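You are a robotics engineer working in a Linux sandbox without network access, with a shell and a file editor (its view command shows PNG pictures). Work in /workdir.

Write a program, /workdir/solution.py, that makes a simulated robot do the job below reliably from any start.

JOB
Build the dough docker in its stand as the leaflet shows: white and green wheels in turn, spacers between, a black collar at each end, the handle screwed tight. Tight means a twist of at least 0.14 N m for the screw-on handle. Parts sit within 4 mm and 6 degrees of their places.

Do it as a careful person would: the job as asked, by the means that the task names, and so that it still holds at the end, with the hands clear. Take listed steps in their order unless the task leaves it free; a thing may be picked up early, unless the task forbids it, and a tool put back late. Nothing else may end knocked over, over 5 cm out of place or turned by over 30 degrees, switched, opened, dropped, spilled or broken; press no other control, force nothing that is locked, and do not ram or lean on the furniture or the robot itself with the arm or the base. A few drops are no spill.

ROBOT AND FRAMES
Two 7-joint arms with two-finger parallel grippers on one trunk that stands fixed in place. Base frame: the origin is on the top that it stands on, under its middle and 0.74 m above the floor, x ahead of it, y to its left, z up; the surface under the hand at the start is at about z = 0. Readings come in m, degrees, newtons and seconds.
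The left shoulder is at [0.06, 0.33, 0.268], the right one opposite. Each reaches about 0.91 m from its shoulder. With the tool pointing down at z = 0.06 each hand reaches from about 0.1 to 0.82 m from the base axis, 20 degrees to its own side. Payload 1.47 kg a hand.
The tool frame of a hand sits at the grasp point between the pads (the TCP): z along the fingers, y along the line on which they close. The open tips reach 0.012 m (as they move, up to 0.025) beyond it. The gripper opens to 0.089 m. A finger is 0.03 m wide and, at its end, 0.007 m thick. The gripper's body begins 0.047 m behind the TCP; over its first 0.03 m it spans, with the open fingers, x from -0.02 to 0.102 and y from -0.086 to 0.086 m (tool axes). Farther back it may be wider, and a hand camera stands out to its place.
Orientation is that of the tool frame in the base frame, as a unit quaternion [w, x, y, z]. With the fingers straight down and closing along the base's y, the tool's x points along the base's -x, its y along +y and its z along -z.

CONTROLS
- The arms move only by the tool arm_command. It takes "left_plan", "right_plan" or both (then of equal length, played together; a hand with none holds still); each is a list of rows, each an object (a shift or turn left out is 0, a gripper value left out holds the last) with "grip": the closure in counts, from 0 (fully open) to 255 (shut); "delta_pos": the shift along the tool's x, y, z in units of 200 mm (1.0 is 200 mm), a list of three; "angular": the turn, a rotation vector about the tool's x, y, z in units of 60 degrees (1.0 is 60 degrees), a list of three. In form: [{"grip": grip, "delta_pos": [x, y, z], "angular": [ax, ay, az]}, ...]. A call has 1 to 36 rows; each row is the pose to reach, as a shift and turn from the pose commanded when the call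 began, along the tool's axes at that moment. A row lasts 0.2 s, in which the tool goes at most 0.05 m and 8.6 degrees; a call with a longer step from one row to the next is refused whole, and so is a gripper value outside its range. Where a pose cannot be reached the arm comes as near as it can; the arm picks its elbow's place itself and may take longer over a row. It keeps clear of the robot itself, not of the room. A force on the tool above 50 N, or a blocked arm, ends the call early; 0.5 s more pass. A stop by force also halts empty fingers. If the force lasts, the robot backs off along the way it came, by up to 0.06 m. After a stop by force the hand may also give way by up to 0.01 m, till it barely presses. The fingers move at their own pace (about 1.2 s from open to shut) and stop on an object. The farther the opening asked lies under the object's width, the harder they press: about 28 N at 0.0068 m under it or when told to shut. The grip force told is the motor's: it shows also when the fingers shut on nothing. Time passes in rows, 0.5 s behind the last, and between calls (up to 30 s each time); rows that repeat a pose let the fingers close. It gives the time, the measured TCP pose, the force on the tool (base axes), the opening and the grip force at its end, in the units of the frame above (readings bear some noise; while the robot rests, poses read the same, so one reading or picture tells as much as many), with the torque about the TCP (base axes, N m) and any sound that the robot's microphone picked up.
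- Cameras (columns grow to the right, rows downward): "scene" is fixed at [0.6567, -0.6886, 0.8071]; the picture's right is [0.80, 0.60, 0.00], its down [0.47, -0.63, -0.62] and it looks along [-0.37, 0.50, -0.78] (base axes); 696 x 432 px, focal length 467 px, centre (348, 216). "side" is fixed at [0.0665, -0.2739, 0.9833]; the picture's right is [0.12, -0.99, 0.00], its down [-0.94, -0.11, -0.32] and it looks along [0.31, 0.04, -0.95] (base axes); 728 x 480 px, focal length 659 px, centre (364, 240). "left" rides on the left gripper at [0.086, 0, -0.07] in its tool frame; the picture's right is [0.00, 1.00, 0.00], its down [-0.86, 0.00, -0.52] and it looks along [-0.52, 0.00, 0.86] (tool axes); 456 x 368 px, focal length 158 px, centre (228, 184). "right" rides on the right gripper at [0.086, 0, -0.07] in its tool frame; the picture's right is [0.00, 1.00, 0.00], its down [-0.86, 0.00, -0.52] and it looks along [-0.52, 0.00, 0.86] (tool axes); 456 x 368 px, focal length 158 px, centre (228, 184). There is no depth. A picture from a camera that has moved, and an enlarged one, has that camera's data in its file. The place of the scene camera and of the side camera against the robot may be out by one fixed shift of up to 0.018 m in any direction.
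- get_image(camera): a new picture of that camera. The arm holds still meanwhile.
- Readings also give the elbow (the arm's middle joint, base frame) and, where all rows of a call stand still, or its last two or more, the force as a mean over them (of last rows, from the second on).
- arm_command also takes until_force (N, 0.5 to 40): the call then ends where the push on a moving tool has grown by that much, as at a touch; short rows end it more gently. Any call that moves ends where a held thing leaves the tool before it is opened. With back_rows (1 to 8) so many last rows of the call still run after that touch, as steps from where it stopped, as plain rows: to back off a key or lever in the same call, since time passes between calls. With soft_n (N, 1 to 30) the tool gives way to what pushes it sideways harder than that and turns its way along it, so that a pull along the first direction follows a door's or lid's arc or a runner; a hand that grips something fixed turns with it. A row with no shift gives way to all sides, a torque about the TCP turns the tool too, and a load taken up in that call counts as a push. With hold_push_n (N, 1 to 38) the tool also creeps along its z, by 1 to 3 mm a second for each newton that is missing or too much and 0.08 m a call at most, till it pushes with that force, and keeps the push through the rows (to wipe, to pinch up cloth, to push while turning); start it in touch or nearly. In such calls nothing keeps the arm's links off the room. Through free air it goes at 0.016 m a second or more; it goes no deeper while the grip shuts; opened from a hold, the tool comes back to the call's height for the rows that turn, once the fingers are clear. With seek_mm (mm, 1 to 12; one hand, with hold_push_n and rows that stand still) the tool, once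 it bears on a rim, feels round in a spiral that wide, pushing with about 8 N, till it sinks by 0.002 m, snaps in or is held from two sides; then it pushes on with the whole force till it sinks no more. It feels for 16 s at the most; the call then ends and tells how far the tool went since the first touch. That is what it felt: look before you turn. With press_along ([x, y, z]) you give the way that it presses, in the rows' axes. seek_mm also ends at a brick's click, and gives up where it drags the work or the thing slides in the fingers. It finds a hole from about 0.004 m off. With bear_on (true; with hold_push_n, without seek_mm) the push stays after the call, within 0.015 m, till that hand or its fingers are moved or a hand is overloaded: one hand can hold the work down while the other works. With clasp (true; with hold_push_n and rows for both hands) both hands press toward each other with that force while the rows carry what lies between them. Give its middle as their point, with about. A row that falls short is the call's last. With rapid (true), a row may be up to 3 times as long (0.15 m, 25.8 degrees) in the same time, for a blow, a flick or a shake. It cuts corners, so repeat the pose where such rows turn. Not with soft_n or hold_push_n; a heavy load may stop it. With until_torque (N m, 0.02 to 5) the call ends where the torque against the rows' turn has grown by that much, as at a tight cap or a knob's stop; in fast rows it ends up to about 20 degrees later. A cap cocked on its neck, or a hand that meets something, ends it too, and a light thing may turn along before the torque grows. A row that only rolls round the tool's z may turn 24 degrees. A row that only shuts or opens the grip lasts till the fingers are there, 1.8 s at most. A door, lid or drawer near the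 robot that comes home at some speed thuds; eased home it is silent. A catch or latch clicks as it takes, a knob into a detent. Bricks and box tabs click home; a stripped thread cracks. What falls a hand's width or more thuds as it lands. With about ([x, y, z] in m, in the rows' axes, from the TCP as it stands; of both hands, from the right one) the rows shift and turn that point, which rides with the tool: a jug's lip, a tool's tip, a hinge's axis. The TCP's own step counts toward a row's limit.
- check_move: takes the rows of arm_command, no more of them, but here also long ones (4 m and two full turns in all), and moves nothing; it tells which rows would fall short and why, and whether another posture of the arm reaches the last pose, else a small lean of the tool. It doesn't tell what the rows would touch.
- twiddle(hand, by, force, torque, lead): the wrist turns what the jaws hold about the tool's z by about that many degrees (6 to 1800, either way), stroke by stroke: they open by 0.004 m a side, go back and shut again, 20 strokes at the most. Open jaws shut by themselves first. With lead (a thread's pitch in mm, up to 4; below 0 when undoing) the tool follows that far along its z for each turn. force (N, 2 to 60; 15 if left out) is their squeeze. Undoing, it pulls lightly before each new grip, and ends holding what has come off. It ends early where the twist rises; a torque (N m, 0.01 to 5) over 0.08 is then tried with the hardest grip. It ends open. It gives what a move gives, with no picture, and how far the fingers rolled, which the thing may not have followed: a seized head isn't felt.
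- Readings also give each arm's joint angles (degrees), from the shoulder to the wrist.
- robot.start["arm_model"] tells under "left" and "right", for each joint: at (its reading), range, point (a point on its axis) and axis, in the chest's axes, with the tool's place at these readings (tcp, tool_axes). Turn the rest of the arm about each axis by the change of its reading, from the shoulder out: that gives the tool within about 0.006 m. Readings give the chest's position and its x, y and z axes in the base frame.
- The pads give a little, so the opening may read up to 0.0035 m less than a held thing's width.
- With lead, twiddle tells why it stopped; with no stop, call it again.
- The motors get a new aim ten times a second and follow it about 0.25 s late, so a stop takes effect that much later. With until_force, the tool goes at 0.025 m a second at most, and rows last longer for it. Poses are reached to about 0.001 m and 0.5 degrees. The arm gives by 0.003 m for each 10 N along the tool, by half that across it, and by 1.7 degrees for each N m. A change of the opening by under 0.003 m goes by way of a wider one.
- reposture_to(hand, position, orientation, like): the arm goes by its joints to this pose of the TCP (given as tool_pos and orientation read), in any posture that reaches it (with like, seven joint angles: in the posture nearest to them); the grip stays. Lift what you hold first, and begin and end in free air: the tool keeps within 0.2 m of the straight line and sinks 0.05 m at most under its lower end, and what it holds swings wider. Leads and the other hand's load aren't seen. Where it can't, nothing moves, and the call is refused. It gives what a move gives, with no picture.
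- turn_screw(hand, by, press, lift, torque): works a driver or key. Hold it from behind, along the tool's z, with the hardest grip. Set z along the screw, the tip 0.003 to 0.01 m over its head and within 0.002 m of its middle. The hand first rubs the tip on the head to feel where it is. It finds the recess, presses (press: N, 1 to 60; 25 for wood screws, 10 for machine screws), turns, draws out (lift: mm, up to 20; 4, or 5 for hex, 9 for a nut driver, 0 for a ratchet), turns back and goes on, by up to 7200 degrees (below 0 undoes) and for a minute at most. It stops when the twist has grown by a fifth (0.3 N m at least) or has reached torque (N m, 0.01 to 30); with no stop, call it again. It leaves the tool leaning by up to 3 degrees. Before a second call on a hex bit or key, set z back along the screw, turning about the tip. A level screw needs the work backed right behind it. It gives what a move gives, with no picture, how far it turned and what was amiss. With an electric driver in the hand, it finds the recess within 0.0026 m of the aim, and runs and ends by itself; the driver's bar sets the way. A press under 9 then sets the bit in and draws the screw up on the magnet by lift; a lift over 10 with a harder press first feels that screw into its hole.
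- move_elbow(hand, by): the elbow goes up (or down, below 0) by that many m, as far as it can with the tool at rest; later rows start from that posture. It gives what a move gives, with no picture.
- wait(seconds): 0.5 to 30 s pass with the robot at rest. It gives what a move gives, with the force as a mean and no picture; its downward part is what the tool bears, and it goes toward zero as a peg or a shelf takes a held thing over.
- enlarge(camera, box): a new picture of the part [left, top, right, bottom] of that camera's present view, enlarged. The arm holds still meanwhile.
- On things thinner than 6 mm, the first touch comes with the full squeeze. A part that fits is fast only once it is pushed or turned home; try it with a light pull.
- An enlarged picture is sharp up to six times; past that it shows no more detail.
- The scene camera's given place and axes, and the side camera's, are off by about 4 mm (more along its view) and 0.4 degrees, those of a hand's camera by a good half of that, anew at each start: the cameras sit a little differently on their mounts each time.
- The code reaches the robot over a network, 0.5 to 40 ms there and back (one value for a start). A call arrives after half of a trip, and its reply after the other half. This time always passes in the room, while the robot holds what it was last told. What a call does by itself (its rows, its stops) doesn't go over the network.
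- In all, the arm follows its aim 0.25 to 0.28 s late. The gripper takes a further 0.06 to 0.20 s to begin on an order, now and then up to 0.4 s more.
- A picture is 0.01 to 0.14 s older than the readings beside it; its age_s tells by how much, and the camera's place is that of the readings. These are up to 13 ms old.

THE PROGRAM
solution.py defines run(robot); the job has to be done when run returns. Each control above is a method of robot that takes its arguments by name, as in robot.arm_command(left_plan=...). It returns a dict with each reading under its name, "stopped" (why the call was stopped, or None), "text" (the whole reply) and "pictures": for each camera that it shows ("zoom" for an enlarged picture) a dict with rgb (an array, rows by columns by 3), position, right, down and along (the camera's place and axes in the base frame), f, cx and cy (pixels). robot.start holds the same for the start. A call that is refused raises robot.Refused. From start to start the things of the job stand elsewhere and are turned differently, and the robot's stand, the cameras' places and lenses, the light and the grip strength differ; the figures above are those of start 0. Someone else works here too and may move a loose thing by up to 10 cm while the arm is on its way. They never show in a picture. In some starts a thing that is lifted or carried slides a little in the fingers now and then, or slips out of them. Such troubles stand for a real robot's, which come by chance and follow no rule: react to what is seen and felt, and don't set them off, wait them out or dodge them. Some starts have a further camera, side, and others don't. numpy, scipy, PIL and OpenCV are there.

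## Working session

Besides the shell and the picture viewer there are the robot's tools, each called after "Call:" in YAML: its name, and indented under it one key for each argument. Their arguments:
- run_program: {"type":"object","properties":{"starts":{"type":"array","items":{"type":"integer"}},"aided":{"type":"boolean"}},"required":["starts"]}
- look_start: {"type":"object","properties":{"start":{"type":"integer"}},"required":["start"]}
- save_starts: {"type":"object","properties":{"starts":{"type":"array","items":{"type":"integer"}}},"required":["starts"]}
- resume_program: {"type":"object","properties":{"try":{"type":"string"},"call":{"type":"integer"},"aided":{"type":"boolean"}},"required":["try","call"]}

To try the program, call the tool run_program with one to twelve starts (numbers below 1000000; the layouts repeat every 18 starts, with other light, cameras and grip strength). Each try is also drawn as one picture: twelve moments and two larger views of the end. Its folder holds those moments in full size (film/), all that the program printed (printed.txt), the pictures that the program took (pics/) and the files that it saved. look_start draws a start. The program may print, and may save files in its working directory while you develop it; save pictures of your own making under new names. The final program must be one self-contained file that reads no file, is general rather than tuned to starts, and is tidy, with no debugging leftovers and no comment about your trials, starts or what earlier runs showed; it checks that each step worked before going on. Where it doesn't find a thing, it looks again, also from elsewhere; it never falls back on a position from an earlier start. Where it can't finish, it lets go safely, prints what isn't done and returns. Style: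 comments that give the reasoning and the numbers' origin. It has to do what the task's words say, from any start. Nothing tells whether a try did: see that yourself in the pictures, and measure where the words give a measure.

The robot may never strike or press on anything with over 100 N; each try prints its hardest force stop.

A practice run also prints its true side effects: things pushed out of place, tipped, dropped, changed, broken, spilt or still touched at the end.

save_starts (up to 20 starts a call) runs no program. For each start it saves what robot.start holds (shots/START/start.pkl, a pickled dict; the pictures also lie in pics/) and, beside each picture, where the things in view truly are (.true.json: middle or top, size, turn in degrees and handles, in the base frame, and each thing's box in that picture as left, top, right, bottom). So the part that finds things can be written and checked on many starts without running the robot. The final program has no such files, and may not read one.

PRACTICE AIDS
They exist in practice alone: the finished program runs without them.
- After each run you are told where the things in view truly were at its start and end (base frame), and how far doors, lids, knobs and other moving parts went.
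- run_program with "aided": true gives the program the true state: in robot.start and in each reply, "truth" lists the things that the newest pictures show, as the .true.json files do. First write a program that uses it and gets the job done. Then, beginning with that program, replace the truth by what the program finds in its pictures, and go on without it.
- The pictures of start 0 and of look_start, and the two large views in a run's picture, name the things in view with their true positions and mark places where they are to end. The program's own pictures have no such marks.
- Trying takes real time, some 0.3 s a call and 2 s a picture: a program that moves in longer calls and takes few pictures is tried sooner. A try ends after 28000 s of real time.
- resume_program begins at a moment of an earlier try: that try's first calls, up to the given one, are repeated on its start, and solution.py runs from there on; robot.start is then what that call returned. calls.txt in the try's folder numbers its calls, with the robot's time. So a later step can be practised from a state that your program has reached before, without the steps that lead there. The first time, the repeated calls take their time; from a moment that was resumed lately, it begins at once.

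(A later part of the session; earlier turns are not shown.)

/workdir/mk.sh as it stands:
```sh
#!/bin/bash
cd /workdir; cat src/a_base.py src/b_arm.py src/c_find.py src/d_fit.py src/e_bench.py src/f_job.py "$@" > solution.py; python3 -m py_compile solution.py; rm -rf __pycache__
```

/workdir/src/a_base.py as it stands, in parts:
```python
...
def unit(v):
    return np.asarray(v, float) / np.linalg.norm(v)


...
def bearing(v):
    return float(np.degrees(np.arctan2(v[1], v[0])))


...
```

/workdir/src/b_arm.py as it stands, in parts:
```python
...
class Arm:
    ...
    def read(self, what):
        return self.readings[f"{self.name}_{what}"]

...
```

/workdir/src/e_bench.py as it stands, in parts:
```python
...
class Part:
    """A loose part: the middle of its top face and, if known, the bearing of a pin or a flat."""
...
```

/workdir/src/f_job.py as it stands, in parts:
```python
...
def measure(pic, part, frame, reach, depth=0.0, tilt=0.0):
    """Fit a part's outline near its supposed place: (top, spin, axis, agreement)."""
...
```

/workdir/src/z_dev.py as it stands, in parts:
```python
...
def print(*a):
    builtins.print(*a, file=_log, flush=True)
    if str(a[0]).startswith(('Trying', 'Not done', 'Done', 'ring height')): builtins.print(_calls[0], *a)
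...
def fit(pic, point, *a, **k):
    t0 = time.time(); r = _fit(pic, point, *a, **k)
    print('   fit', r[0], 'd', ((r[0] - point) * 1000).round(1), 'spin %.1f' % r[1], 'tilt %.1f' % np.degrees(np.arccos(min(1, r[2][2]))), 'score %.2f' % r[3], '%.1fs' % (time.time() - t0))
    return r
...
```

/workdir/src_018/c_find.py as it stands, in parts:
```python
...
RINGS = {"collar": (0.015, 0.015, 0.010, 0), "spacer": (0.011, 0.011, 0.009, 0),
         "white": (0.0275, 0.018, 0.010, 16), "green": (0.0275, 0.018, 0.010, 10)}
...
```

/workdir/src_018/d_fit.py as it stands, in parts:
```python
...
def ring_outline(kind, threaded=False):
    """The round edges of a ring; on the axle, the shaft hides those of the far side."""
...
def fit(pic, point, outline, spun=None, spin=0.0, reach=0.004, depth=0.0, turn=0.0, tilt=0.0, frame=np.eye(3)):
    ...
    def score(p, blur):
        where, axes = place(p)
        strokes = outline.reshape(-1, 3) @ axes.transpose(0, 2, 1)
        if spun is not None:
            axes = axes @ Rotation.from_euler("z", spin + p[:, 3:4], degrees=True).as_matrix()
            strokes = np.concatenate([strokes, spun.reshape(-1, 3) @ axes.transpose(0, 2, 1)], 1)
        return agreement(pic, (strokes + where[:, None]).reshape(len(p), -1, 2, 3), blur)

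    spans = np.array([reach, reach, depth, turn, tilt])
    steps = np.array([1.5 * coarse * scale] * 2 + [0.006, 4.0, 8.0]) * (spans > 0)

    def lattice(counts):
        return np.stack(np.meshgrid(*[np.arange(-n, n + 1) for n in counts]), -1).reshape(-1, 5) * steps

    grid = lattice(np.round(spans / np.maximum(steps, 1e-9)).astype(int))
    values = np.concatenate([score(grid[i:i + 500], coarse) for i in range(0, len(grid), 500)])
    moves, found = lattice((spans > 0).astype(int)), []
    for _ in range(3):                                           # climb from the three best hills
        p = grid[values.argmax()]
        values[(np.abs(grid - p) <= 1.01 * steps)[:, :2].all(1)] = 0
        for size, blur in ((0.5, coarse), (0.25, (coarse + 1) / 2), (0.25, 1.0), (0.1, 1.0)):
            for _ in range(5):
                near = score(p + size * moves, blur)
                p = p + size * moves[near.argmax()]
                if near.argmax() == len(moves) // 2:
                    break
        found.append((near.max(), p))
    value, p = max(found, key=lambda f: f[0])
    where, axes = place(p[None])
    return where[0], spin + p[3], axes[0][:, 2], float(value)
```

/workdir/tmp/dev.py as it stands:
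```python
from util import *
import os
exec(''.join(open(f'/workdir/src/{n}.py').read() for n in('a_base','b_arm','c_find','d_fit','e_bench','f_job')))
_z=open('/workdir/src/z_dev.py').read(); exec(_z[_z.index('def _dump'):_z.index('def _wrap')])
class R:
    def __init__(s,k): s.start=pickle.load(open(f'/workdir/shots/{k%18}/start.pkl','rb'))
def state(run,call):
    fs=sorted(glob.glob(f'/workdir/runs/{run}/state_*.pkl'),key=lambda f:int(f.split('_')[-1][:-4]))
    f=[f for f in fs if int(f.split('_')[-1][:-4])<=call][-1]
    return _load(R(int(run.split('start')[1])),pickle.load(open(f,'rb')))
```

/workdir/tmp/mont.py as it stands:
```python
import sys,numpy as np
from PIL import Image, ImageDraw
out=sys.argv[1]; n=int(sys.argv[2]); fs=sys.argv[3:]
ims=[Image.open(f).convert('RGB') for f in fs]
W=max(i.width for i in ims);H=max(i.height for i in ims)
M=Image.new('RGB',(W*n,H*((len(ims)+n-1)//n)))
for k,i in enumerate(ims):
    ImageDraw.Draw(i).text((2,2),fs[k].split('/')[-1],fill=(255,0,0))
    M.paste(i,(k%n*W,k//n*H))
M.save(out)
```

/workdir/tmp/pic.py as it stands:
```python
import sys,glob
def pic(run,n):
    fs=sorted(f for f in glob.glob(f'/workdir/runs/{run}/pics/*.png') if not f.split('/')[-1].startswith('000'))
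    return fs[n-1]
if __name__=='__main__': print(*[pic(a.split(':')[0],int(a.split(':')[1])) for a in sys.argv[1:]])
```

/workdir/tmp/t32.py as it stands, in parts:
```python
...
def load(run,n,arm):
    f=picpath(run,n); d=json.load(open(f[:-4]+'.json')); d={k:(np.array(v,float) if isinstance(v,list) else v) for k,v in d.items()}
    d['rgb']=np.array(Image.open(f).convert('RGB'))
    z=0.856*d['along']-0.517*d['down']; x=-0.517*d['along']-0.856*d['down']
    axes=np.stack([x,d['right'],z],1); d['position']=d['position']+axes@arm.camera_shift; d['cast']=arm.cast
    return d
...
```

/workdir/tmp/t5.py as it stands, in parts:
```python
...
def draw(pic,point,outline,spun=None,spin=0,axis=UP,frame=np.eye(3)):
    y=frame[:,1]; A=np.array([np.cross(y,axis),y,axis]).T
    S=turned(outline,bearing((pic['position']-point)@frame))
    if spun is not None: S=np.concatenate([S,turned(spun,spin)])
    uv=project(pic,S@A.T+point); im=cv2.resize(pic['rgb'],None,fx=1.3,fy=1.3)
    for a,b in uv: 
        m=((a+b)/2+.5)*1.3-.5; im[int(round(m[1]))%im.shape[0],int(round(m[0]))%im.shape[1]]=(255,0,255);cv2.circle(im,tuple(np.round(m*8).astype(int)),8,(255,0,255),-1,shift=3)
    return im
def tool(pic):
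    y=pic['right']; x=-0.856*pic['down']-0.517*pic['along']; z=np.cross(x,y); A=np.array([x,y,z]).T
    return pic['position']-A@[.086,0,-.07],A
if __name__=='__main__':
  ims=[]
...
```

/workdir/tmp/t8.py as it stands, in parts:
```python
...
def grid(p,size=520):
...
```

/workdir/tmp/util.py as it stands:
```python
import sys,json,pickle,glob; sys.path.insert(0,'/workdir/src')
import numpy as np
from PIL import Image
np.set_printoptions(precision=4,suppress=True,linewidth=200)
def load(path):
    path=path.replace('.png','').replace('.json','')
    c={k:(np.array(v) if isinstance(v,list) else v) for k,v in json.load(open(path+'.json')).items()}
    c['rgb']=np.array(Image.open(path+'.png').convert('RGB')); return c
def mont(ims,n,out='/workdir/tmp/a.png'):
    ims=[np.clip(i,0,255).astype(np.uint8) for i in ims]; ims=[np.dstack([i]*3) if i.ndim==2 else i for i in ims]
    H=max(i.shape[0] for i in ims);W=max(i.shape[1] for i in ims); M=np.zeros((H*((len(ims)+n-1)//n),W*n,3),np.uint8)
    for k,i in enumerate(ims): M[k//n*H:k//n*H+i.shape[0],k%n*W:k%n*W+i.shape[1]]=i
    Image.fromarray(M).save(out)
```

View /workdir/tmp/a.png

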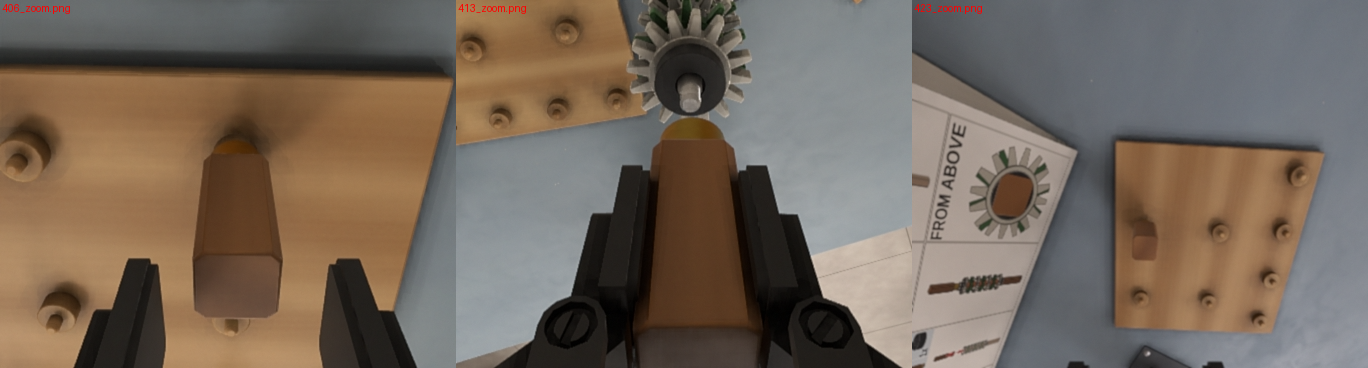

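```bash
cd /workdir; for k in "142 did not go" "145 did not go" "148 not in the hand" "148 met something"; do s=${k%% *}; p=${k#* }; for n in $(grep -n "^Trying.*$p" runs/020_start$s/log.txt | cut -d: -f1); do echo "== $s $p"; sed -n "$((n-15)),$((n+14))p" runs/020_start$s/log.txt | grep -v '^>>\|^!!' | sed 's/arm_comma//; s/stopped in row/STOP/; s/(right hand): the force on the tool changed by as much as was asked; the commanded pose now lies on the row.s line, as far as the hand had come//' | cut -c1-330; done; done | head -90
```

```text
== 142 did not go
158  r 207.4 [0.121, -0.128, 0.0436] F [0.1, 0.2, -0.3] T -0.01 w 0.0205  
159  r 208.4 [0.1209, -0.128, 0.0685] F [-0.5, 0.2, -0.7] T 0.03 w 0.0205  
160  r 210.3 [0.1227, -0.1288, 0.3198] F [1.0, -0.1, 0.3] T -0.01 w 0.0205  
161 reposture r 212.1 [0.3406, -0.2226, 0.3199] F [-0.1, -0.2, 0.3] T -0.02 w 0.0205 [26.5, -29.9, 0.2, 128.8, -7.1, 87.3, -47.7] 
162 enlarge right pic#34
   fit [ 0.341  -0.2206  0.3105] d [1.3 6.  5.2] spin 0.0 tilt 4.0 score 0.37 0.6s
163  r 213.6 [0.3382, -0.2259, 0.2639] F [0.2, -0.6, 0.7] T 0.03 w 0.0205  
164  r 214.4 [0.3383, -0.227, 0.262] F [-0.8, -1.1, 1.1] T -0.01 w 0.0205  
165  r 215.4 [0.339, -0.2277, 0.2618] F [-0.7, 0.5, 0.2] T -0.01 w 0.0205  ["STOP 3 (right hand): the force on the tool changed by as much as was asked; the commanded pose now lies on the row's line, as far along as the tool got"]
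166  r 232.6 [0.3455, -0.2253, 0.2616] F [-1.9, -0.8, 8.5] T -0.01 w 0.0203  ['the right tool went since the first touch: [0.0054, 0.0014, -0.0002]']
Trying again: the spacer did not go on the axle.
167  r 233.5 [0.3445, -0.2267, 0.3164] F [-0.5, -0.2, -0.7] T -0.01 w 0.0203  
168 reposture r 234.8 [0.3385, -0.227, 0.3203] F [0.9, 0.3, -0.6] T -0.03 w 0.0203 [23.6, -24.8, 0.5, 124.1, -4.6, 93.2, -20.8] 
169 enlarge right pic#35
   fit [ 0.3333 -0.2316  0.3056] d [-6.1 -5.7 -5.2] spin 0.0 tilt 4.0 score 0.49 0.8s
170  r 236.4 [0.3433, -0.222, 0.2679] F [0.2, -0.1, -1.0] T -0.03 w 0.0203  
171  r 237.9 [0.3433, -0.2219, 0.2581] F [0.5, -0.8, -0.3] T -0.04 w 0.0203  
172  r 241.0 [0.3436, -0.2222, 0.1953] F [-0.1, 0.0, -0.2] T 0.0 w 0.0203  
173  r 242.1 [0.3436, -0.2222, 0.1952] F [0.0, -0.1, -0.4] T -0.02 w 0.0397  
174 enlarge right pic#36
== 145 did not go
167  r 213.9 [0.1769, -0.1528, 0.0454] F [0.2, 0.0, 0.2] T -0.01 w 0.0393  
168  r 215.3 [0.1768, -0.1529, 0.0453] F [-0.1, -0.6, -0.3] T -0.02 w 0.0205  
169  r 216.2 [0.1764, -0.1534, 0.0698] F [0.8, 0.0, -0.1] T 0.03 w 0.0205  
170  r 218.1 [0.1764, -0.1542, 0.3216] F [-0.4, 0.0, 1.3] T 0.01 w 0.0205  
171 reposture r 219.6 [0.3433, -0.2269, 0.3202] F [-0.5, 0.0, -0.6] T 0.01 w 0.0205 [22.6, -26.9, 0.4, 126.0, -3.6, 89.9, -21.7] 
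172 enlarge right pic#36
   fit [ 0.3464 -0.2254  0.3088] d [5.4 1.7 4.9] spin 0.0 tilt 4.0 score 0.38 0.7s
173  r 221.1 [0.3371, -0.2273, 0.2653] F [-0.2, 0.4, -0.3] T 0.0 w 0.0205  
174  r 222.3 [0.3376, -0.2271, 0.2638] F [0.4, 0.1, 1.6] T 0.04 w 0.0205  ["STOP 3 (right hand): the force on the tool changed by as much as was asked; the commanded pose now lies on the row's line, as far along as the tool got"]
175  r 239.4 [0.342, -0.2307, 0.263] F [-0.5, 0.2, 8.0] T 0.04 w 0.0205  ['the right tool went since the first touch: [0.0039, -0.0039, -0.0008]']
Trying again: the spacer did not go on the axle.
176  r 240.4 [0.3418, -0.2333, 0.3149] F [0.6, 0.4, 0.7] T -0.04 w 0.0205  
177 reposture r 241.7 [0.3372, -0.2264, 0.3199] F [-0.3, -0.5, 0.0] T 0.01 w 0.0205 [19.5, -23.7, -0.1, 123.1, 1.3, 94.4, 4.4] 
178 enlarge right pic#37
   fit [ 0.3342 -0.2274  0.3042] d [-5.7 -0.5 -4.1] spin 0.0 tilt 4.0 score 0.52 1.0s
179  r 243.2 [0.3417, -0.227, 0.2705] F [0.4, -0.2, 1.2] T -0.01 w 0.0205  
180  r 244.0 [0.3412, -0.2248, 0.268] F [0.0, 0.6, -0.1] T -0.03 w 0.0205  
181  r 244.7 [0.3417, -0.2259, 0.2681] F [0.0, -0.2, -0.2] T 0.03 w 0.0205  
182  r 246.2 [0.3431, -0.2259, 0.2577] F [0.3, 0.6, -0.3] T -0.01 w 0.0205  
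183  r 249.2 [0.3421, -0.2256, 0.195] F [0.0, -1.1, 0.1] T 0.01 w 0.0205  
184  r 250.3 [0.3421, -0.2256, 0.195] F [1.2, -0.1, -0.9] T -0.03 w 0.0396  
== 145 did not go
262  r 346.7 [0.1469, -0.1051, 0.0436] F [0.3, 0.1, -0.3] T 0.02 w 0.0394  
263  r 348.1 [0.1468, -0.1055, 0.044] F [-0.5, 0.9, -0.4] T -0.06 w 0.0206  
264  r 349.2 [0.1469, -0.1067, 0.0687] F [0.2, -0.3, 0.5] T 0.0 w 0.0206  
265  r 351.1 [0.1451, -0.1079, 0.3188] F [-0.6, -0.1, -0.1] T 0.03 w 0.0206  
266 reposture r 352.8 [0.3439, -0.2264, 0.3201] F [0.2, 0.0, -0.4] T -0.01 w 0.0206 [18.9, -25.8, 0.4, 125.0, 0.9, 90.8, 4.2] 
267 enlarge right pic#53
   fit [ 0.3456 -0.2258  0.3097] d [4.7 1.2 4.6] spin 0.0 tilt 3.2 score 0.37 0.5s
268  r 354.3 [0.339, -0.2269, 0.2642] F [0.0, 0.1, -0.8] T 0.05 w 0.0206  
269  r 355.6 [0.3389, -0.2264, 0.2623] F [0.2, 0.9, 1.0] T 0.0 w 0.0206  ["STOP 4 (right hand): the force on the tool changed by as much as was asked; the commanded pose now lies on the row's line, as far along as the tool got"]
270  r 372.7 [0.3417, -0.2305, 0.2622] F [0.3, 0.6, 6.7] T 0.0 w 0.0206  ['the right tool went since the first touch: [0.0014, -0.0046, 0.0001]']
Trying again: the spacer did not go on the axle.
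271  r 373.6 [0.3433, -0.2318, 0.3166] F [0.0, -0.3, -0.2] T -0.01 w 0.0206  
272 reposture r 374.9 [0.3389, -0.2265, 0.3206] F [0.4, 0.6, -0.2] T 0.0 w 0.0206 [14.6, -25.7, 0.0, 125.0, 6.8, 92.3, 29.1] 
273 enlarge right pic#54
   fit [ 0.335  -0.2259  0.3061] d [-5.1  0.8 -4. ] spin 0.0 tilt 5.2 score 0.55 0.7s
274  r 376.6 [0.3412, -0.2278, 0.2646] F [0.0, -0.6, -0.1] T -0.01 w 0.0206  
275  r 377.3 [0.3429, -0.2259, 0.2681] F [1.0, 1.1, 0.5] T -0.01 w 0.0206  
276  r 378.1 [0.3433, -0.2267, 0.2679] F [-1.1, 0.4, 0.2] T -0.02 w 0.0206  
277  r 378.8 [0.342, -0.2261, 0.2672] F [0.0, -0.8, 0.1] T 0.02 w 0.0206  
278  r 379.5 [0.3426, -0.2272, 0.2669] F [0.4, -0.3, 0.0] T -0.06 w 0.0206  
279  r 381.0 [0.3427, -0.2261, 0.258] F [0.0, 0.0, 0.9] T 0.0 w 0.0206  
== 148 not in the hand
   stock c0.59 c0.57 s1.00 s1.00 g1.00 s0.65 w1.00 w0.99 s1.00 h0.79 g1.00 c0.58 c0.93
   fit [ 0.166  -0.2497  0.029 ] d [-2.   1.3  0. ] spin 0.0 tilt 0.0 score 0.75 0.1s
   plan right [ 0.1775 -0.2612  0.0439] roll 285 lean -40
154 check_move every row is in reach
155  r 208.3 [0.1783, -0.2611, 0.1361] F [-0.5, 0.0, 0.1] T 0.0 w 0.039  
156  r 211.1 [0.1764, -0.2601, 0.0798] F [0.4, -0.4, 0.8] T -0.01 w 0.039  
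157 enlarge right pic#33
   fit [ 0.1665 -0.2503  0.029 ] d [ 0.5 -0.6  0. ] spin 0.0 tilt 0.0 score 0.63 0.1s
   fit [ 0.1659 -0.2501  0.021 ] d [-0.2 -0.4  0. ] spin 0.0 tilt 0.0 score 0.45 0.0s
   fit [ 0.1662 -0.2492  0.009 ] d [0.1 0.6 0. ] spin 0.0 tilt 0.0 score 0.37 0.0s
158  r 211.9 [0.1779, -0.2624, 0.0778] F [0.2, 0.2, -0.1] T 0.02 w 0.039  
159  r 213.8 [0.179, -0.2618, 0.046] F [0.1, -0.4, -0.1] T 0.0 w 0.039  
160  r 215.1 [0.1804, -0.2625, 0.0471] F [0.2, -2.1, 4.3] T 0.04 w 0.0157  
Trying again: the spacer is not in the hand.
161  r 217.3 [0.1816, -0.2634, 0.0483] F [0.2, 0.2, 1.3] T 0.02 w 0.0401  
162  r 219.2 [0.1784, -0.2624, 0.3151] F [0.0, 0.7, -0.5] T 0.01 w 0.0401  
   plan right [0.209  0.167  0.0419] roll 212 lean 0
163 reposture r 223.0 [0.2092, 0.1667, 0.3201] F [0.1, 0.4, -0.3] T -0.02 w 0.0401 [71.1, 7.8, 2.3, 92.3, -0.1, 79.9, -31.5] 
164  r 223.7 [0.2093, 0.1667, 0.3201] F [-0.5, 0.8, -0.7] T 0.01 w 0.0401  
165 enlarge right pic#34
   stock c0.89 s1.00 s1.00 w1.00 c0.59 c0.57 s1.00 s1.00 g1.00 w0.99 h0.79 g1.00 c0.58
   fit [0.2087 0.1667 0.029 ] d [-0.3  0.7  0. ] spin 0.0 tilt 0.0 score 0.70 0.1s
   plan right [0.2087 0.1667 0.0419] roll 212 lean 0
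== 148 met something
```

```bash
cd /workdir/tmp; cat inhand.py; python3 mont.py a.png 3 $(python3 pic.py 020_start142:34 020_start145:36 020_start145:53 020_start142:35 020_start145:37 020_start145:54)
```

```text
from dev import *
from t5 import tool, draw
import re
def nums(s): return [float(x) for x in re.findall(r'-?\d+\.?\d*(?:e-?\d+)?',s)]
def cases(run):
    out=[]
    for f in sorted(glob.glob(f'/workdir/runs/{run}_*/log.txt')):
        L=open(f).read().split('\n'); shift={}; fs=sorted(g for g in glob.glob(f.replace('log.txt','pics/*.png')) if '/000_' not in g); last=None
        for i,l in enumerate(L):
            if l.startswith('>> calibrate'): who=l.split()[-1]
            if l.startswith('   tip '): shift[who]=np.array(nums(l.split('shift')[1]))/1000
            if l.startswith('>> carry_to_axle') and 'enlarge' in L[i+2] and not L[i-2].startswith(('>> back',)) and 'back_off' not in L[i-3]:
                p=load(fs[int(L[i+2].split('#')[1])-1]); T,A=tool(p); p['position']=p['position']+A@shift[l.split()[2]]
                v=nums(L[i+3]); kind=l.split()[-1]
                # where the TCP was at the grasp
                j=max(k for k in range(i) if re.match(r'\d+ arm_comma',L[k]) and nums(L[k].split('[')[1])[2]<0.056) if kind!='handle' else None
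                prior=np.array(v[:3])-np.array(v[3:6])/1000
                if j: prior[2]=T[2]+(0.02+RINGS[kind][2])-nums(L[j].split('[')[1])[2]
                out.append((f.split('/')[-2],kind,p,prior,T,A))
    return out
```

View /workdir/tmp/a.png

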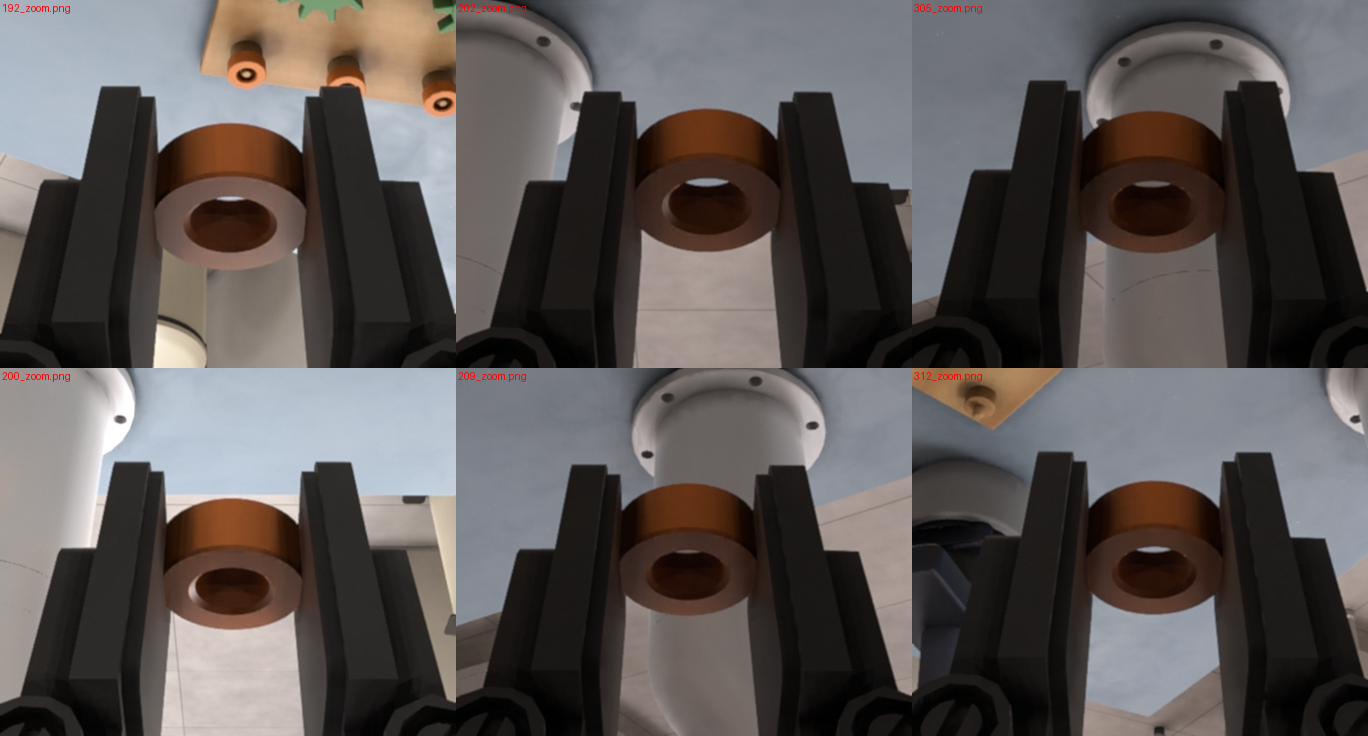

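```bash
cd /workdir/tmp; cat t5.py | head -20; cat > t35.py <<'E'
from dev import *
from t5 import tool
import re,time
from multiprocessing import Pool
def nums(s): return [float(x) for x in re.findall(r'-?\d+\.?\d*(?:e-?\d+)?',s)]
def cases(run):
    out=[]
    for f in sorted(glob.glob(f'/workdir/runs/{run}_*/log.txt')):
        L=open(f).read().split('\n'); shift={}; fs=sorted(g for g in glob.glob(f.replace('log.txt','pics/*.png')) if '/000_' not in g)
        for i,l in enumerate(L):
            if l.startswith('>> calibrate'): who=l.split()[-1]
            if l.startswith('   tip '): shift[who]=np.array(nums(l.split('shift')[1]))/1000
            if l.startswith('>> carry_to_axle'):
                j=i+1
                while j<len(L) and 'enlarge' not in L[j] and not L[j].startswith(('>>','!!')): j+=1
                if j>=len(L) or 'enlarge' not in L[j]: continue
                v=nums(L[j+1]); out.append((f.split('/')[-2],int(L[j].split('#')[1]),l.split()[-1],fs[int(L[j].split('#')[1])-1],shift[l.split()[2]],np.array(v[:3])-np.array(v[3:6])/1000,v[3:6],v[-2]))
    return out
def prep(c):
    p=load(c[3]); T,A=tool(p); p['position']=p['position']+A@c[4]; yaw=bearing(A[:,1])-90
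    return p,Part(c[2],c[5],spin=yaw),Rotation.from_euler('z',yaw,degrees=True).as_matrix(),np.degrees(np.arcsin(-A[2,0]))
def one(c):
    p,seen,fr,lean=prep(c); t=time.time()
    a=measure(p,seen,fr,0.008,depth=0.012,tilt=8); t=time.time()-t
    b=measure(p,seen,fr,0.001,depth=0.002,tilt=2)
    return c[0],c[1],c[2],round(lean),((a[0]-c[5])@fr*1000).round(1),round(a[3],2),round(np.degrees(np.arcsin((a[2]@fr)[0])),1),((b[0]-c[5])@fr*1000).round(1),round(b[3],2),round(np.degrees(np.arcsin((b[2]@fr)[0])),1),round(t,1)
if __name__=='__main__':
    C=cases('018')+cases('020')+[c for c in cases('019') if c[2]=='handle']
    R_=Pool(8).map(one,C); pickle.dump(R_,open('t35.pkl','wb')); print(len(R_))
    for r in R_:
        if r[2]!='handle' and (np.linalg.norm(r[4])>3 or r[8]>r[5]+0.03): print(*r)
    for r in R_:
        if r[2]=='handle': print(*r)
E
OMP_NUM_THREADS=1 python3 t35.py
```

```text
from util import *
exec(''.join(open(f'/workdir/src/{n}.py').read() for n in('a_base','c_find','d_fit')))
import time
def draw(pic,point,outline,spun=None,spin=0,axis=UP,frame=np.eye(3)):
    y=frame[:,1]; A=np.array([np.cross(y,axis),y,axis]).T
    S=turned(outline,bearing((pic['position']-point)@frame))
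    if spun is not None: S=np.concatenate([S,turned(spun,spin)])
    uv=project(pic,S@A.T+point); im=cv2.resize(pic['rgb'],None,fx=1.3,fy=1.3)
    for a,b in uv: 
        m=((a+b)/2+.5)*1.3-.5; im[int(round(m[1]))%im.shape[0],int(round(m[0]))%im.shape[1]]=(255,0,255);cv2.circle(im,tuple(np.round(m*8).astype(int)),8,(255,0,255),-1,shift=3)
    return im
def tool(pic):
    y=pic['right']; x=-0.856*pic['down']-0.517*pic['along']; z=np.cross(x,y); A=np.array([x,y,z]).T
    return pic['position']-A@[.086,0,-.07],A
if __name__=='__main__':
  ims=[]
  for k in (4,6,8,11):
    p=load(f'../runs/005_start0/pics/{k:03d}_zoom'); t0=time.time()
    r=fit(p,np.array([.342,-.229,.239]),tip_outline(),reach=.012); print(r,time.time()-t0); ims.append(draw(p,r[0],tip_outline()))
  for kind,k0,P in (('collar',5,(0.545,-0.443)),('white',23,(0.253,-0.146)),('spacer',41,(0.494,-0.416)),('green',59,(0.524,-0.349))):
324
018_start132 10 collar 0 [-0.7  1.4  5.2] 0.56 -1.2 [ 0.2  1.3 -3.9] 0.28 -2.0 1.8
018_start132 38 green 0 [-0.6  3.8  1. ] 0.53 0.8 [-0.8  3.8  1.2] 0.53 0.8 3.1
018_start132 46 white 0 [-1.3  1.4  7.6] 0.45 -0.8 [0.1 1.5 3. ] 0.21 7.2 3.5
018_start132 54 green 0 [-0.1 -0.4  7.2] 0.51 0.8 [ 8.2 -0.1 -6.2] 0.22 17.2 3.5
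018_start133 18 spacer -20 [-1.6  2.7  2.8] 0.65 1.2 [-1.6  2.7  2.8] 0.65 1.2 2.1
018_start133 34 spacer 10 [-2.1 -0.   2.2] 0.53 -1.2 [-2.1 -0.   2.2] 0.53 -1.2 2.1
018_start133 38 green 0 [-1.1  2.3  5. ] 0.52 0.8 [-1.1  2.3  5. ] 0.52 0.8 3.4
018_start133 50 spacer 0 [-2.5 -0.2  3.3] 0.52 -0.8 [-2.5 -0.2  3.3] 0.52 -0.8 2.4
018_start133 54 green 0 [-0.5  2.6  1.7] 0.52 0.0 [-0.5  2.6  1.7] 0.52 0.0 3.0
018_start133 58 spacer 0 [-2.   0.4  2.6] 0.54 -1.2 [-2.   0.4  2.6] 0.54 -1.2 2.5
018_start133 66 collar 0 [-2.3  0.3  2.6] 0.58 -1.2 [-2.3  0.3  2.6] 0.58 -1.2 1.8
018_start134 34 spacer -40 [0.5 3.1 0. ] 0.62 2.0 [0.5 3.1 0. ] 0.62 2.0 2.0
018_start137 42 spacer 0 [-0.4 -3.   0.4] 0.59 -1.2 [-0.4 -3.   0.4] 0.59 -1.2 2.6
018_start141 10 collar 0 [-1.2 -1.5  3.7] 0.54 -1.2 [-1.2 -1.5  3.7] 0.54 -1.2 2.1
018_start141 18 spacer 0 [-1.7 -2.1  1.7] 0.54 -2.0 [-1.7 -2.1  1.7] 0.54 -2.0 2.3
018_start141 54 green 0 [-1.1 -1.8  5.2] 0.52 0.0 [-1.1 -1.8  5.2] 0.52 0.0 3.2
020_start131 36 spacer 10 [-1.5  2.3  2. ] 0.5 -2.0 [-1.5  2.3  2. ] 0.5 -2.0 2.3
020_start131 52 spacer 10 [-3.2 -1.2  0.8] 0.49 -2.0 [-3.2 -1.2  0.8] 0.49 -2.0 2.5
020_start142 34 spacer 9 [-5.7 -0.3  4.9] 0.37 4.0 [-5.7 -0.3  4.9] 0.37 4.0 2.6
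020_start142 35 spacer 13 [ 8.1 -0.3 -5. ] 0.49 -4.0 [ 8.1 -0.3 -5. ] 0.49 -4.0 2.6
020_start144 46 white 0 [-0.5  3.1  0.8] 0.45 0.8 [-0.5  3.1  0.8] 0.45 0.8 3.3
020_start145 36 spacer 10 [-5.1  2.6  4.9] 0.38 4.0 [-5.1  2.6  4.9] 0.38 4.0 2.3
020_start145 37 spacer 14 [ 5.6 -1.  -4.1] 0.52 -4.0 [ 5.6 -1.  -4.1] 0.52 -4.0 2.3
020_start145 66 white 0 [-0.6  3.3  0.4] 0.48 -1.2 [-0.6  3.4  0.4] 0.48 -1.2 3.1
020_start148 10 collar -40 [0.3 2.7 2.4] 0.57 4.8 [0.3 2.7 2.4] 0.57 4.8 1.9
020_start148 54 spacer 0 [-1.6  2.   1.9] 0.57 -1.2 [-1.6  2.   1.9] 0.57 -1.2 1.5
020_start148 58 green -40 [-0.7  0.1  3.6] 0.63 -0.8 [-0.7  0.1  3.6] 0.63 -0.8 2.8
020_start149 50 spacer 10 [-3.3 -0.6  1.6] 0.5 -1.2 [-3.3 -0.6  1.6] 0.5 -1.2 1.7
020_start149 54 green 0 [0.  1.5 7.6] 0.52 0.8 [-0.1  1.5 -2.3] 0.19 1.2 2.1
020_start151 50 spacer 0 [-2.5  0.6  1.9] 0.53 -1.2 [-2.5  0.6  1.9] 0.53 -1.2 1.7
020_start152 38 green 0 [-0.2 -0.1  7.1] 0.48 -1.2 [-0.3 -0.1  7.1] 0.48 -1.2 2.6
020_start152 54 green 0 [-0.6  3.1  0. ] 0.49 -1.2 [-0.6  3.1  0. ] 0.49 -1.2 1.7
018_start132 70 handle 0 [-0.8  0.   2.4] 0.53 0.0 [0.6 0.2 0. ] 0.51 0.0 3.8
018_start133 70 handle 0 [0.4 0.1 0. ] 0.57 0.0 [0.4 0.1 0. ] 0.57 0.0 3.6
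018_start134 70 handle 0 [ 2.  -0.2 -0.6] 0.5 0.8 [ 2.  -0.2 -0.6] 0.5 0.8 3.8
018_start135 70 handle 0 [ 1.9  0.1 -2.9] 0.56 0.0 [ 1.6  0.3 -1. ] 0.54 0.8 3.7
018_start136 70 handle 0 [ 0.8 -1.   0. ] 0.51 0.0 [ 1.7 -1.  -1.5] 0.51 0.0 3.7
018_start137 70 handle 0 [ 1.8 -0.2 -2.8] 0.54 0.0 [ 1.1 -0.2 -1.5] 0.54 0.0 3.7
018_start138 72 handle 0 [ 2.8  0.9 -3.1] 0.53 0.0 [0.9 0.5 0. ] 0.53 0.0 3.3
018_start139 70 handle 0 [ 0.1 -0.5  0. ] 0.51 0.0 [ 0.1 -0.5  0. ] 0.51 0.0 3.9
018_start140 70 handle 0 [-0.4  0.7  0. ] 0.53 0.0 [-0.4  0.7  0. ] 0.53 0.0 4.3
018_start141 70 handle 0 [ 1.  -0.1  1.5] 0.59 0.8 [ 0.5 -0.   0.7] 0.57 0.0 4.2
020_start131 74 handle 0 [0.3 0.8 0. ] 0.51 0.0 [ 0.9  0.4 -1.5] 0.53 0.0 2.7
020_start142 71 handle 0 [ 0.1 -0.5  1.4] 0.56 0.8 [ 1.4  0.  -0.6] 0.53 0.8 3.6
020_start143 72 handle 0 [ 2.2 -0.8 -5.5] 0.56 0.0 [-0.4 -0.5 -0.8] 0.51 0.0 3.2
020_start144 70 handle 0 [ 1.3  0.4 -2.3] 0.55 0.0 [ 0.8  0.3 -1.5] 0.55 0.0 3.4
020_start145 74 handle 0 [0.9 0.1 1.5] 0.56 0.8 [ 1.5  0.6 -1.7] 0.55 0.0 3.5
020_start149 72 handle 0 [ 2.7  0.2 -3. ] 0.53 0.0 [ 1.8  0.4 -1.5] 0.55 0.0 2.7
020_start151 70 handle 0 [ 0.4 -1.7  2.2] 0.56 0.8 [ 1.5 -2.1 -1.6] 0.56 0.0 2.4
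020_start152 70 handle 0 [ 2.1  0.6 -3. ] 0.52 0.0 [ 1.2  0.7 -1.5] 0.51 0.0 2.7
019_start146 70 handle 0 [ 5.7  0.4 -6.7] 0.44 10.0 [-5.8 -0.4  2.2] 0.35 4.0 3.0
019_start147 70 handle 0 [ 1.4  0.4 -2.2] 0.53 0.0 [ 0.3  0.6 -0.3] 0.51 0.0 2.8
019_start150 70 handle 0 [ 1.9  0.4 -2. ] 0.53 0.0 [ 1.6  0.5 -1.6] 0.54 0.0 3.4
```

```bash
cd /workdir/tmp; cat > t36.py <<'E'
from t35 import *
from t5 import draw
C={(c[0],c[1]):c for c in cases('020')+cases('018')}
ims=[]
for key in (('020_start142',34),('020_start145',36),('018_start133',50)):
    c=C[key]; p,seen,fr,lean=prep(c); o=ring_outline('spacer'); v=unit(c[5]-p['position'])
    print(key)
    for dd in range(-10,7,2):
        best=max((fit(p,c[5]+v*dd/1000,o,reach=0.003,tilt=t,frame=fr) for t in (0,)),key=lambda r:r[3]); print('  ',dd,((best[0]-c[5])@fr*1000).round(1),round(best[3],2),end=';')
        if dd==0: ims.append(draw(p,best[0],o,frame=fr))
    print()
    a=measure(p,seen,fr,0.008,depth=0.012,tilt=8); ims.append(draw(p,a[0],o,axis=a[2],frame=fr))
mont([cv2.resize(i[60:380,130:470],None,fx=1.3,fy=1.3) for i in (ims[0],ims[2],ims[4],ims[1],ims[3],ims[5])],3)
E
python3 t36.py; cd ..; for k in 018_start132:46 018_start132:54 020_start149:54 020_start152:38 018_start132:10 018_start141:54; do r=${k%:*}; n=$((${k#*:}-1)); grep -A3 "pic#$n\$" runs/$r/log.txt | cut -c1-120; done
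```

```text
('020_start142', 34)
   -10 [-6.7 -0.6  5.8] 0.33;   -8 [-5.3 -0.5  4.6] 0.34;   -6 [-4.1 -0.5  3.5] 0.33;   -4 [-2.8 -0.6  2.3] 0.38;   -2 [-1.4 -0.8  1.2] 0.42;   0 [ 0.1 -0.8  0. ] 0.42;   2 [ 2.8 -0.9 -1.2] 0.32;   4 [ 4.3 -0.9 -2.3] 0.34;   6 [ 5.8 -0.9 -3.5] 0.31;
('020_start145', 36)
   -10 [-6.2  2.3  6.1] 0.3;   -8 [-5.3  2.7  4.9] 0.29;   -6 [-4.   2.6  3.6] 0.35;   -4 [-2.6  2.3  2.4] 0.41;   -2 [-1.   2.1  1.2] 0.48;   0 [0.4 2.1 0. ] 0.46;   2 [ 1.9  2.2 -1.2] 0.37;   4 [ 2.7  2.2 -2.4] 0.34;   6 [ 6.   2.3 -3.6] 0.32;
('018_start133', 50)
   -10 [-6.1 -0.8  7.2] 0.27;   -8 [-4.9 -0.2  5.8] 0.32;   -6 [-3.4 -0.2  4.3] 0.47;   -4 [-2.  -0.2  2.9] 0.46;   -2 [-0.7 -0.3  1.4] 0.34;   0 [-0.  -0.2  0. ] 0.29;   2 [ 2.8 -0.4 -1.4] 0.32;   4 [ 4.  -0.5 -2.9] 0.29;   6 [ 3.1 -0.6 -4.3] 0.26;
240 enlarge right pic#45
   fit [ 0.2417 -0.0232  0.03  ] d [-0.9 -1.2  0. ] spin 0.0 tilt 0.0 score 0.54 0.1s
   fit [ 0.2418 -0.0232  0.03  ] d [0.1 0.  0. ] spin -8.0 tilt 0.0 score 0.58 0.0s
   fit [ 0.2362 -0.0258  0.022 ] d [-4.5 -3.3  0. ] spin 0.0 tilt 0.0 score 0.32 0.0s
284 enlarge right pic#53
   fit [ 0.3987 -0.4722  0.03  ] d [-1.6 -0.4  0. ] spin 0.0 tilt 0.0 score 0.60 0.1s
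   fit [ 0.3987 -0.4722  0.03  ] d [0. 0. 0.] spin -11.6 tilt 0.0 score 0.61 0.1s
   fit [ 0.3925 -0.471   0.022 ] d [-5.9  0.3  0. ] spin 0.0 tilt 0.0 score 0.31 0.0s
265 enlarge right pic#53
   fit [ 0.3957 -0.4591  0.03  ] d [-1.7 -0.3  0. ] spin 0.0 tilt 0.0 score 0.65 0.1s
   fit [ 0.3958 -0.4591  0.03  ] d [0.1 0.  0. ] spin 10.4 tilt 0.0 score 0.64 0.0s
   fit [ 0.3907 -0.4601  0.022 ] d [-4.8 -1.4  0. ] spin 0.0 tilt 0.0 score 0.30 0.0s
184 enlarge right pic#37
   fit [ 0.3965 -0.3786  0.03  ] d [-0.7  0.9  0. ] spin 0.0 tilt 0.0 score 0.58 0.2s
   fit [ 0.3966 -0.3786  0.03  ] d [0.1 0.  0. ] spin -12.6 tilt 0.0 score 0.56 0.1s
   fit [ 0.392  -0.3751  0.022 ] d [-3.8  3.   0. ] spin 0.0 tilt 0.0 score 0.29 0.0s
27 enlarge right pic#9
   fit [ 0.1464 -0.0238  0.03  ] d [-0.6 -1.6  0. ] spin 0.0 tilt 0.0 score 0.60 0.1s
   fit [ 0.1415 -0.0268  0.022 ] d [-4.2 -3.3  0. ] spin 0.0 tilt 0.0 score 0.31 0.0s
   fit [ 0.1425 -0.0261  0.01  ] d [-1.1 -0.5  0. ] spin 0.0 tilt 0.0 score 0.22 0.0s
261 enlarge right pic#53
   fit [ 0.4636 -0.414   0.03  ] d [-0.7  1.3  0. ] spin 0.0 tilt 0.0 score 0.58 0.1s
   fit [ 0.4636 -0.4141  0.03  ] d [ 0.  -0.1  0. ] spin 14.0 tilt 0.0 score 0.58 0.0s
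   fit [ 0.4594 -0.4121  0.022 ] d [-3.3  2.4  0. ] spin 0.0 tilt 0.0 score 0.28 0.0s
```

View /workdir/tmp/a.png

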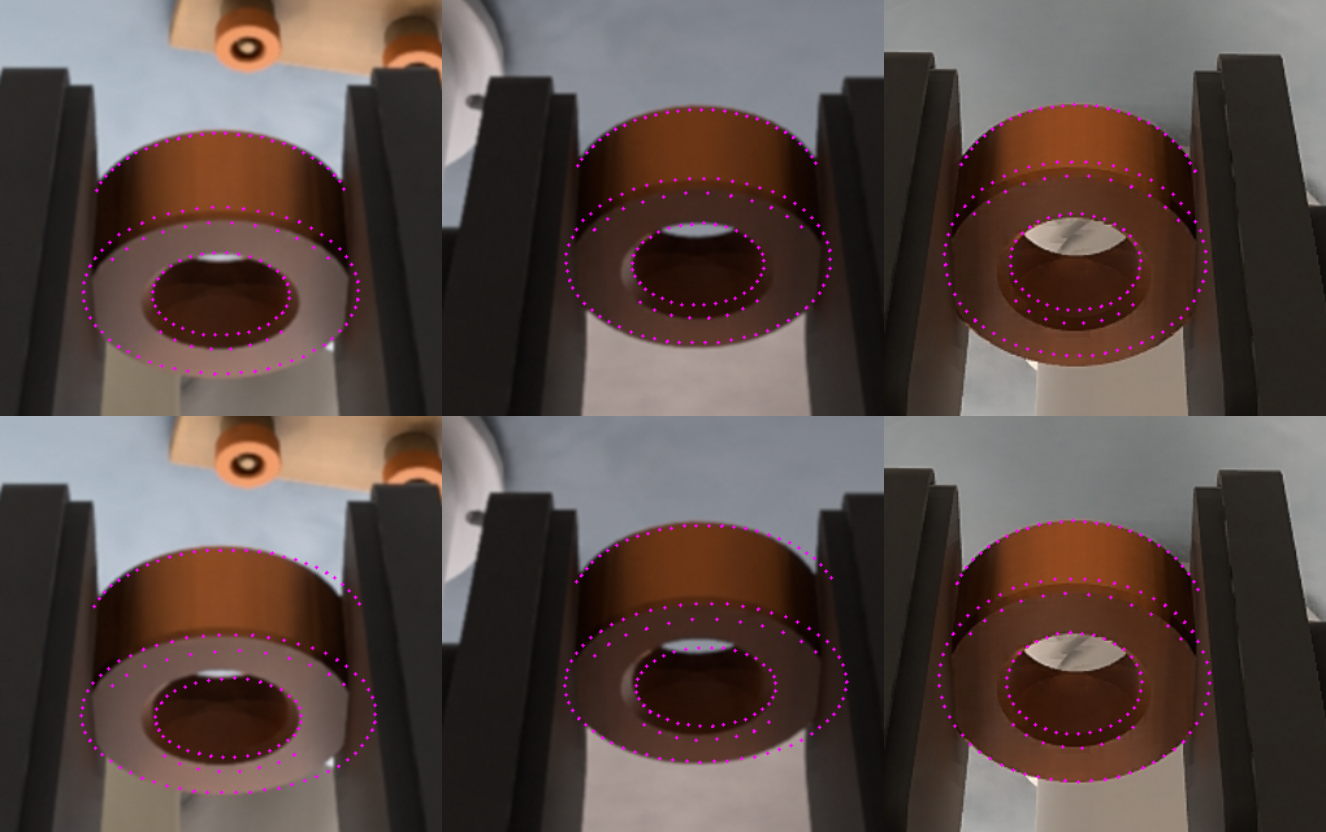

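```bash
cd /workdir; python3 - <<'E'
p='src/d_fit.py'; s=open(p).read()
a=s.index("    moves, found = lattice("); b=s.index("    value, p = max(found")
s=s[:a]+'''    seeds = [grid[np.where(grid[:, 2] == level, values, 0).argmax()] for level in np.unique(grid[:, 2]) if depth]
    for _ in range(3):                                           # climb from the best of each depth and the best hills
        seeds.append(grid[values.argmax()])
        values[(np.abs(grid - seeds[-1]) <= 1.01 * steps)[:, :2].all(1)] = 0
    free, found = (spans > 0).astype(int), []
    for p in np.unique(seeds, axis=0):
        for size, blur in ((0.5, coarse), (0.25, (coarse + 1) / 2), (0.25, 1.0), (0.1, 1.0)):
            moves = lattice(free if size < 0.5 else free * (1, 1, 0, 1, 1))        # blurred edges mislead about depth
            for _ in range(5):
                near = score(p + size * moves, blur)
                p = p + size * moves[near.argmax()]
                if near.argmax() == len(moves) // 2:
                    break
        found.append((near.max(), p))
'''+s[b:]
open(p,'w').write(s)
E
cd tmp; cp t35.pkl t35_old.pkl; cat > t37.py <<'E'
from t35 import *
def one(c):
    p,seen,fr,lean=prep(c); t=time.time()
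    a=measure(p,seen,fr,0.008,depth=0.012,tilt=8); t=time.time()-t
    return c[0],c[1],c[2],round(lean),((a[0]-c[5])@fr*1000).round(1),round(a[3],2),round(np.degrees(np.arcsin((a[2]@fr)[0])),1),round(t,1)
if __name__=='__main__':
    C=cases('018')+cases('020')+[c for c in cases('019') if c[2]=='handle']
    R_=Pool(4).map(one,C); O=pickle.load(open('t35_old.pkl','rb'))
    print('time',np.mean([r[-1] for r in R_]),np.max([r[-1] for r in R_]),'gain',np.mean([r[5]-o[5] for r,o in zip(R_,O)]))
    for r,o in zip(R_,O):
        if np.linalg.norm(r[4]-o[4])>1.2: print(*r[:7],'was',*o[4:7])
    for k in RINGS:
        for lean in (10,0,-30):
            a=np.array([np.r_[r[4],r[5],r[6]] for r in R_ if r[2]==k and abs(r[3]-lean)<(5 if lean>=0 else 15)])
            if len(a): print(k,lean,len(a),np.median(a,0),np.percentile(a,[5,95],axis=0).round(2).tolist())
E
nproc; OMP_NUM_THREADS=1 python3 t37.py
```

```text
2
time 1.5648148148148149 2.5 gain 0.0012654320987654324
018_start134 18 spacer -30 [-0.7 -1.1  1.2] 0.63 -0.0 was [-0.3 -1.3 -0.9] 0.62 -8.8
018_start139 18 spacer -30 [-0.7 -0.5  0.9] 0.58 0.4 was [-0.6 -0.6 -0.6] 0.58 -6.0
020_start142 34 spacer 9 [-0.  -0.8  0. ] 0.48 -2.0 was [-5.7 -0.3  4.9] 0.37 4.0
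020_start145 36 spacer 10 [0.3 2.1 0. ] 0.53 -2.0 was [-5.1  2.6  4.9] 0.38 4.0
020_start145 54 spacer 13 [ 5.3  0.5 -4. ] 0.55 -5.2 was [ 0.1 -0.1  0. ] 0.39 0.8
020_start149 10 collar -30 [1.2 1.1 0.6] 0.6 0.0 was [ 1.4  1.1 -0.9] 0.58 -6.0
019_start146 70 handle 0 [ 3.5  0.4 -6.6] 0.4 8.0 was [ 5.7  0.4 -6.7] 0.44 10.0
collar 10 2 [ 0.     0.2    0.15   0.515 -2.   ] [[-0.36, -0.34, 0.02, 0.5, -2.0], [0.36, 0.74, 0.28, 0.53, -2.0]]
collar 0 26 [-0.55  0.2   0.4   0.56 -1.2 ] [[-1.42, -1.4, -0.2, 0.54, -2.0], [0.1, 2.12, 3.42, 0.59, -1.2]]
collar -30 11 [ 0.   -0.6   0.9   0.58 -0.8 ] [[-1.5, -1.55, -0.9, 0.55, -6.0], [0.75, 2.3, 2.25, 0.66, 4.0]]
spacer 10 25 [-0.3   0.3   0.3   0.52 -2.  ] [[-2.98, -1.36, -4.08, 0.49, -4.0], [5.54, 2.0, 1.98, 0.54, -1.2]]
spacer 0 65 [-0.4  -0.1   0.6   0.55 -2.  ] [[-1.98, -1.5, -0.32, 0.51, -2.0], [0.2, 1.08, 2.1, 0.59, -1.2]]
spacer -30 33 [-0.4  -0.2   0.8   0.65  0.4 ] [[-1.54, -1.62, 0.0, 0.6, -3.12], [0.84, 2.16, 1.78, 0.68, 3.92]]
white 10 6 [ 0.15  0.    0.5   0.48 -0.4 ] [[-0.48, -0.4, -0.6, 0.47, -0.8], [1.4, 1.02, 0.65, 0.5, 0.0]]
white 0 72 [-0.2   0.1   0.4   0.47 -0.8 ] [[-0.9, -1.39, -0.6, 0.45, -1.38], [0.85, 2.35, 1.28, 0.51, 0.8]]
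white -30 2 [-1.25   0.25   0.65   0.455 -0.4  ] [[-1.48, -0.42, 0.06, 0.44, -0.76], [-1.02, 0.92, 1.23, 0.47, -0.04]]
green 10 4 [-0.8  -0.9   0.55  0.54  0.8 ] [[-1.07, -1.82, 0.25, 0.54, 0.8], [-0.11, 0.45, 1.36, 0.57, 0.8]]
green 0 50 [-0.4   0.05  0.6   0.52  0.  ] [[-1.1, -1.86, -0.4, 0.49, -1.42], [0.81, 2.46, 6.24, 0.54, 0.8]]
green -30 2 [-0.5   -0.55   3.     0.625 -0.2  ] [[-0.68, -1.14, 2.46, 0.62, -0.74], [-0.32, 0.03, 3.54, 0.63, 0.34]]
```

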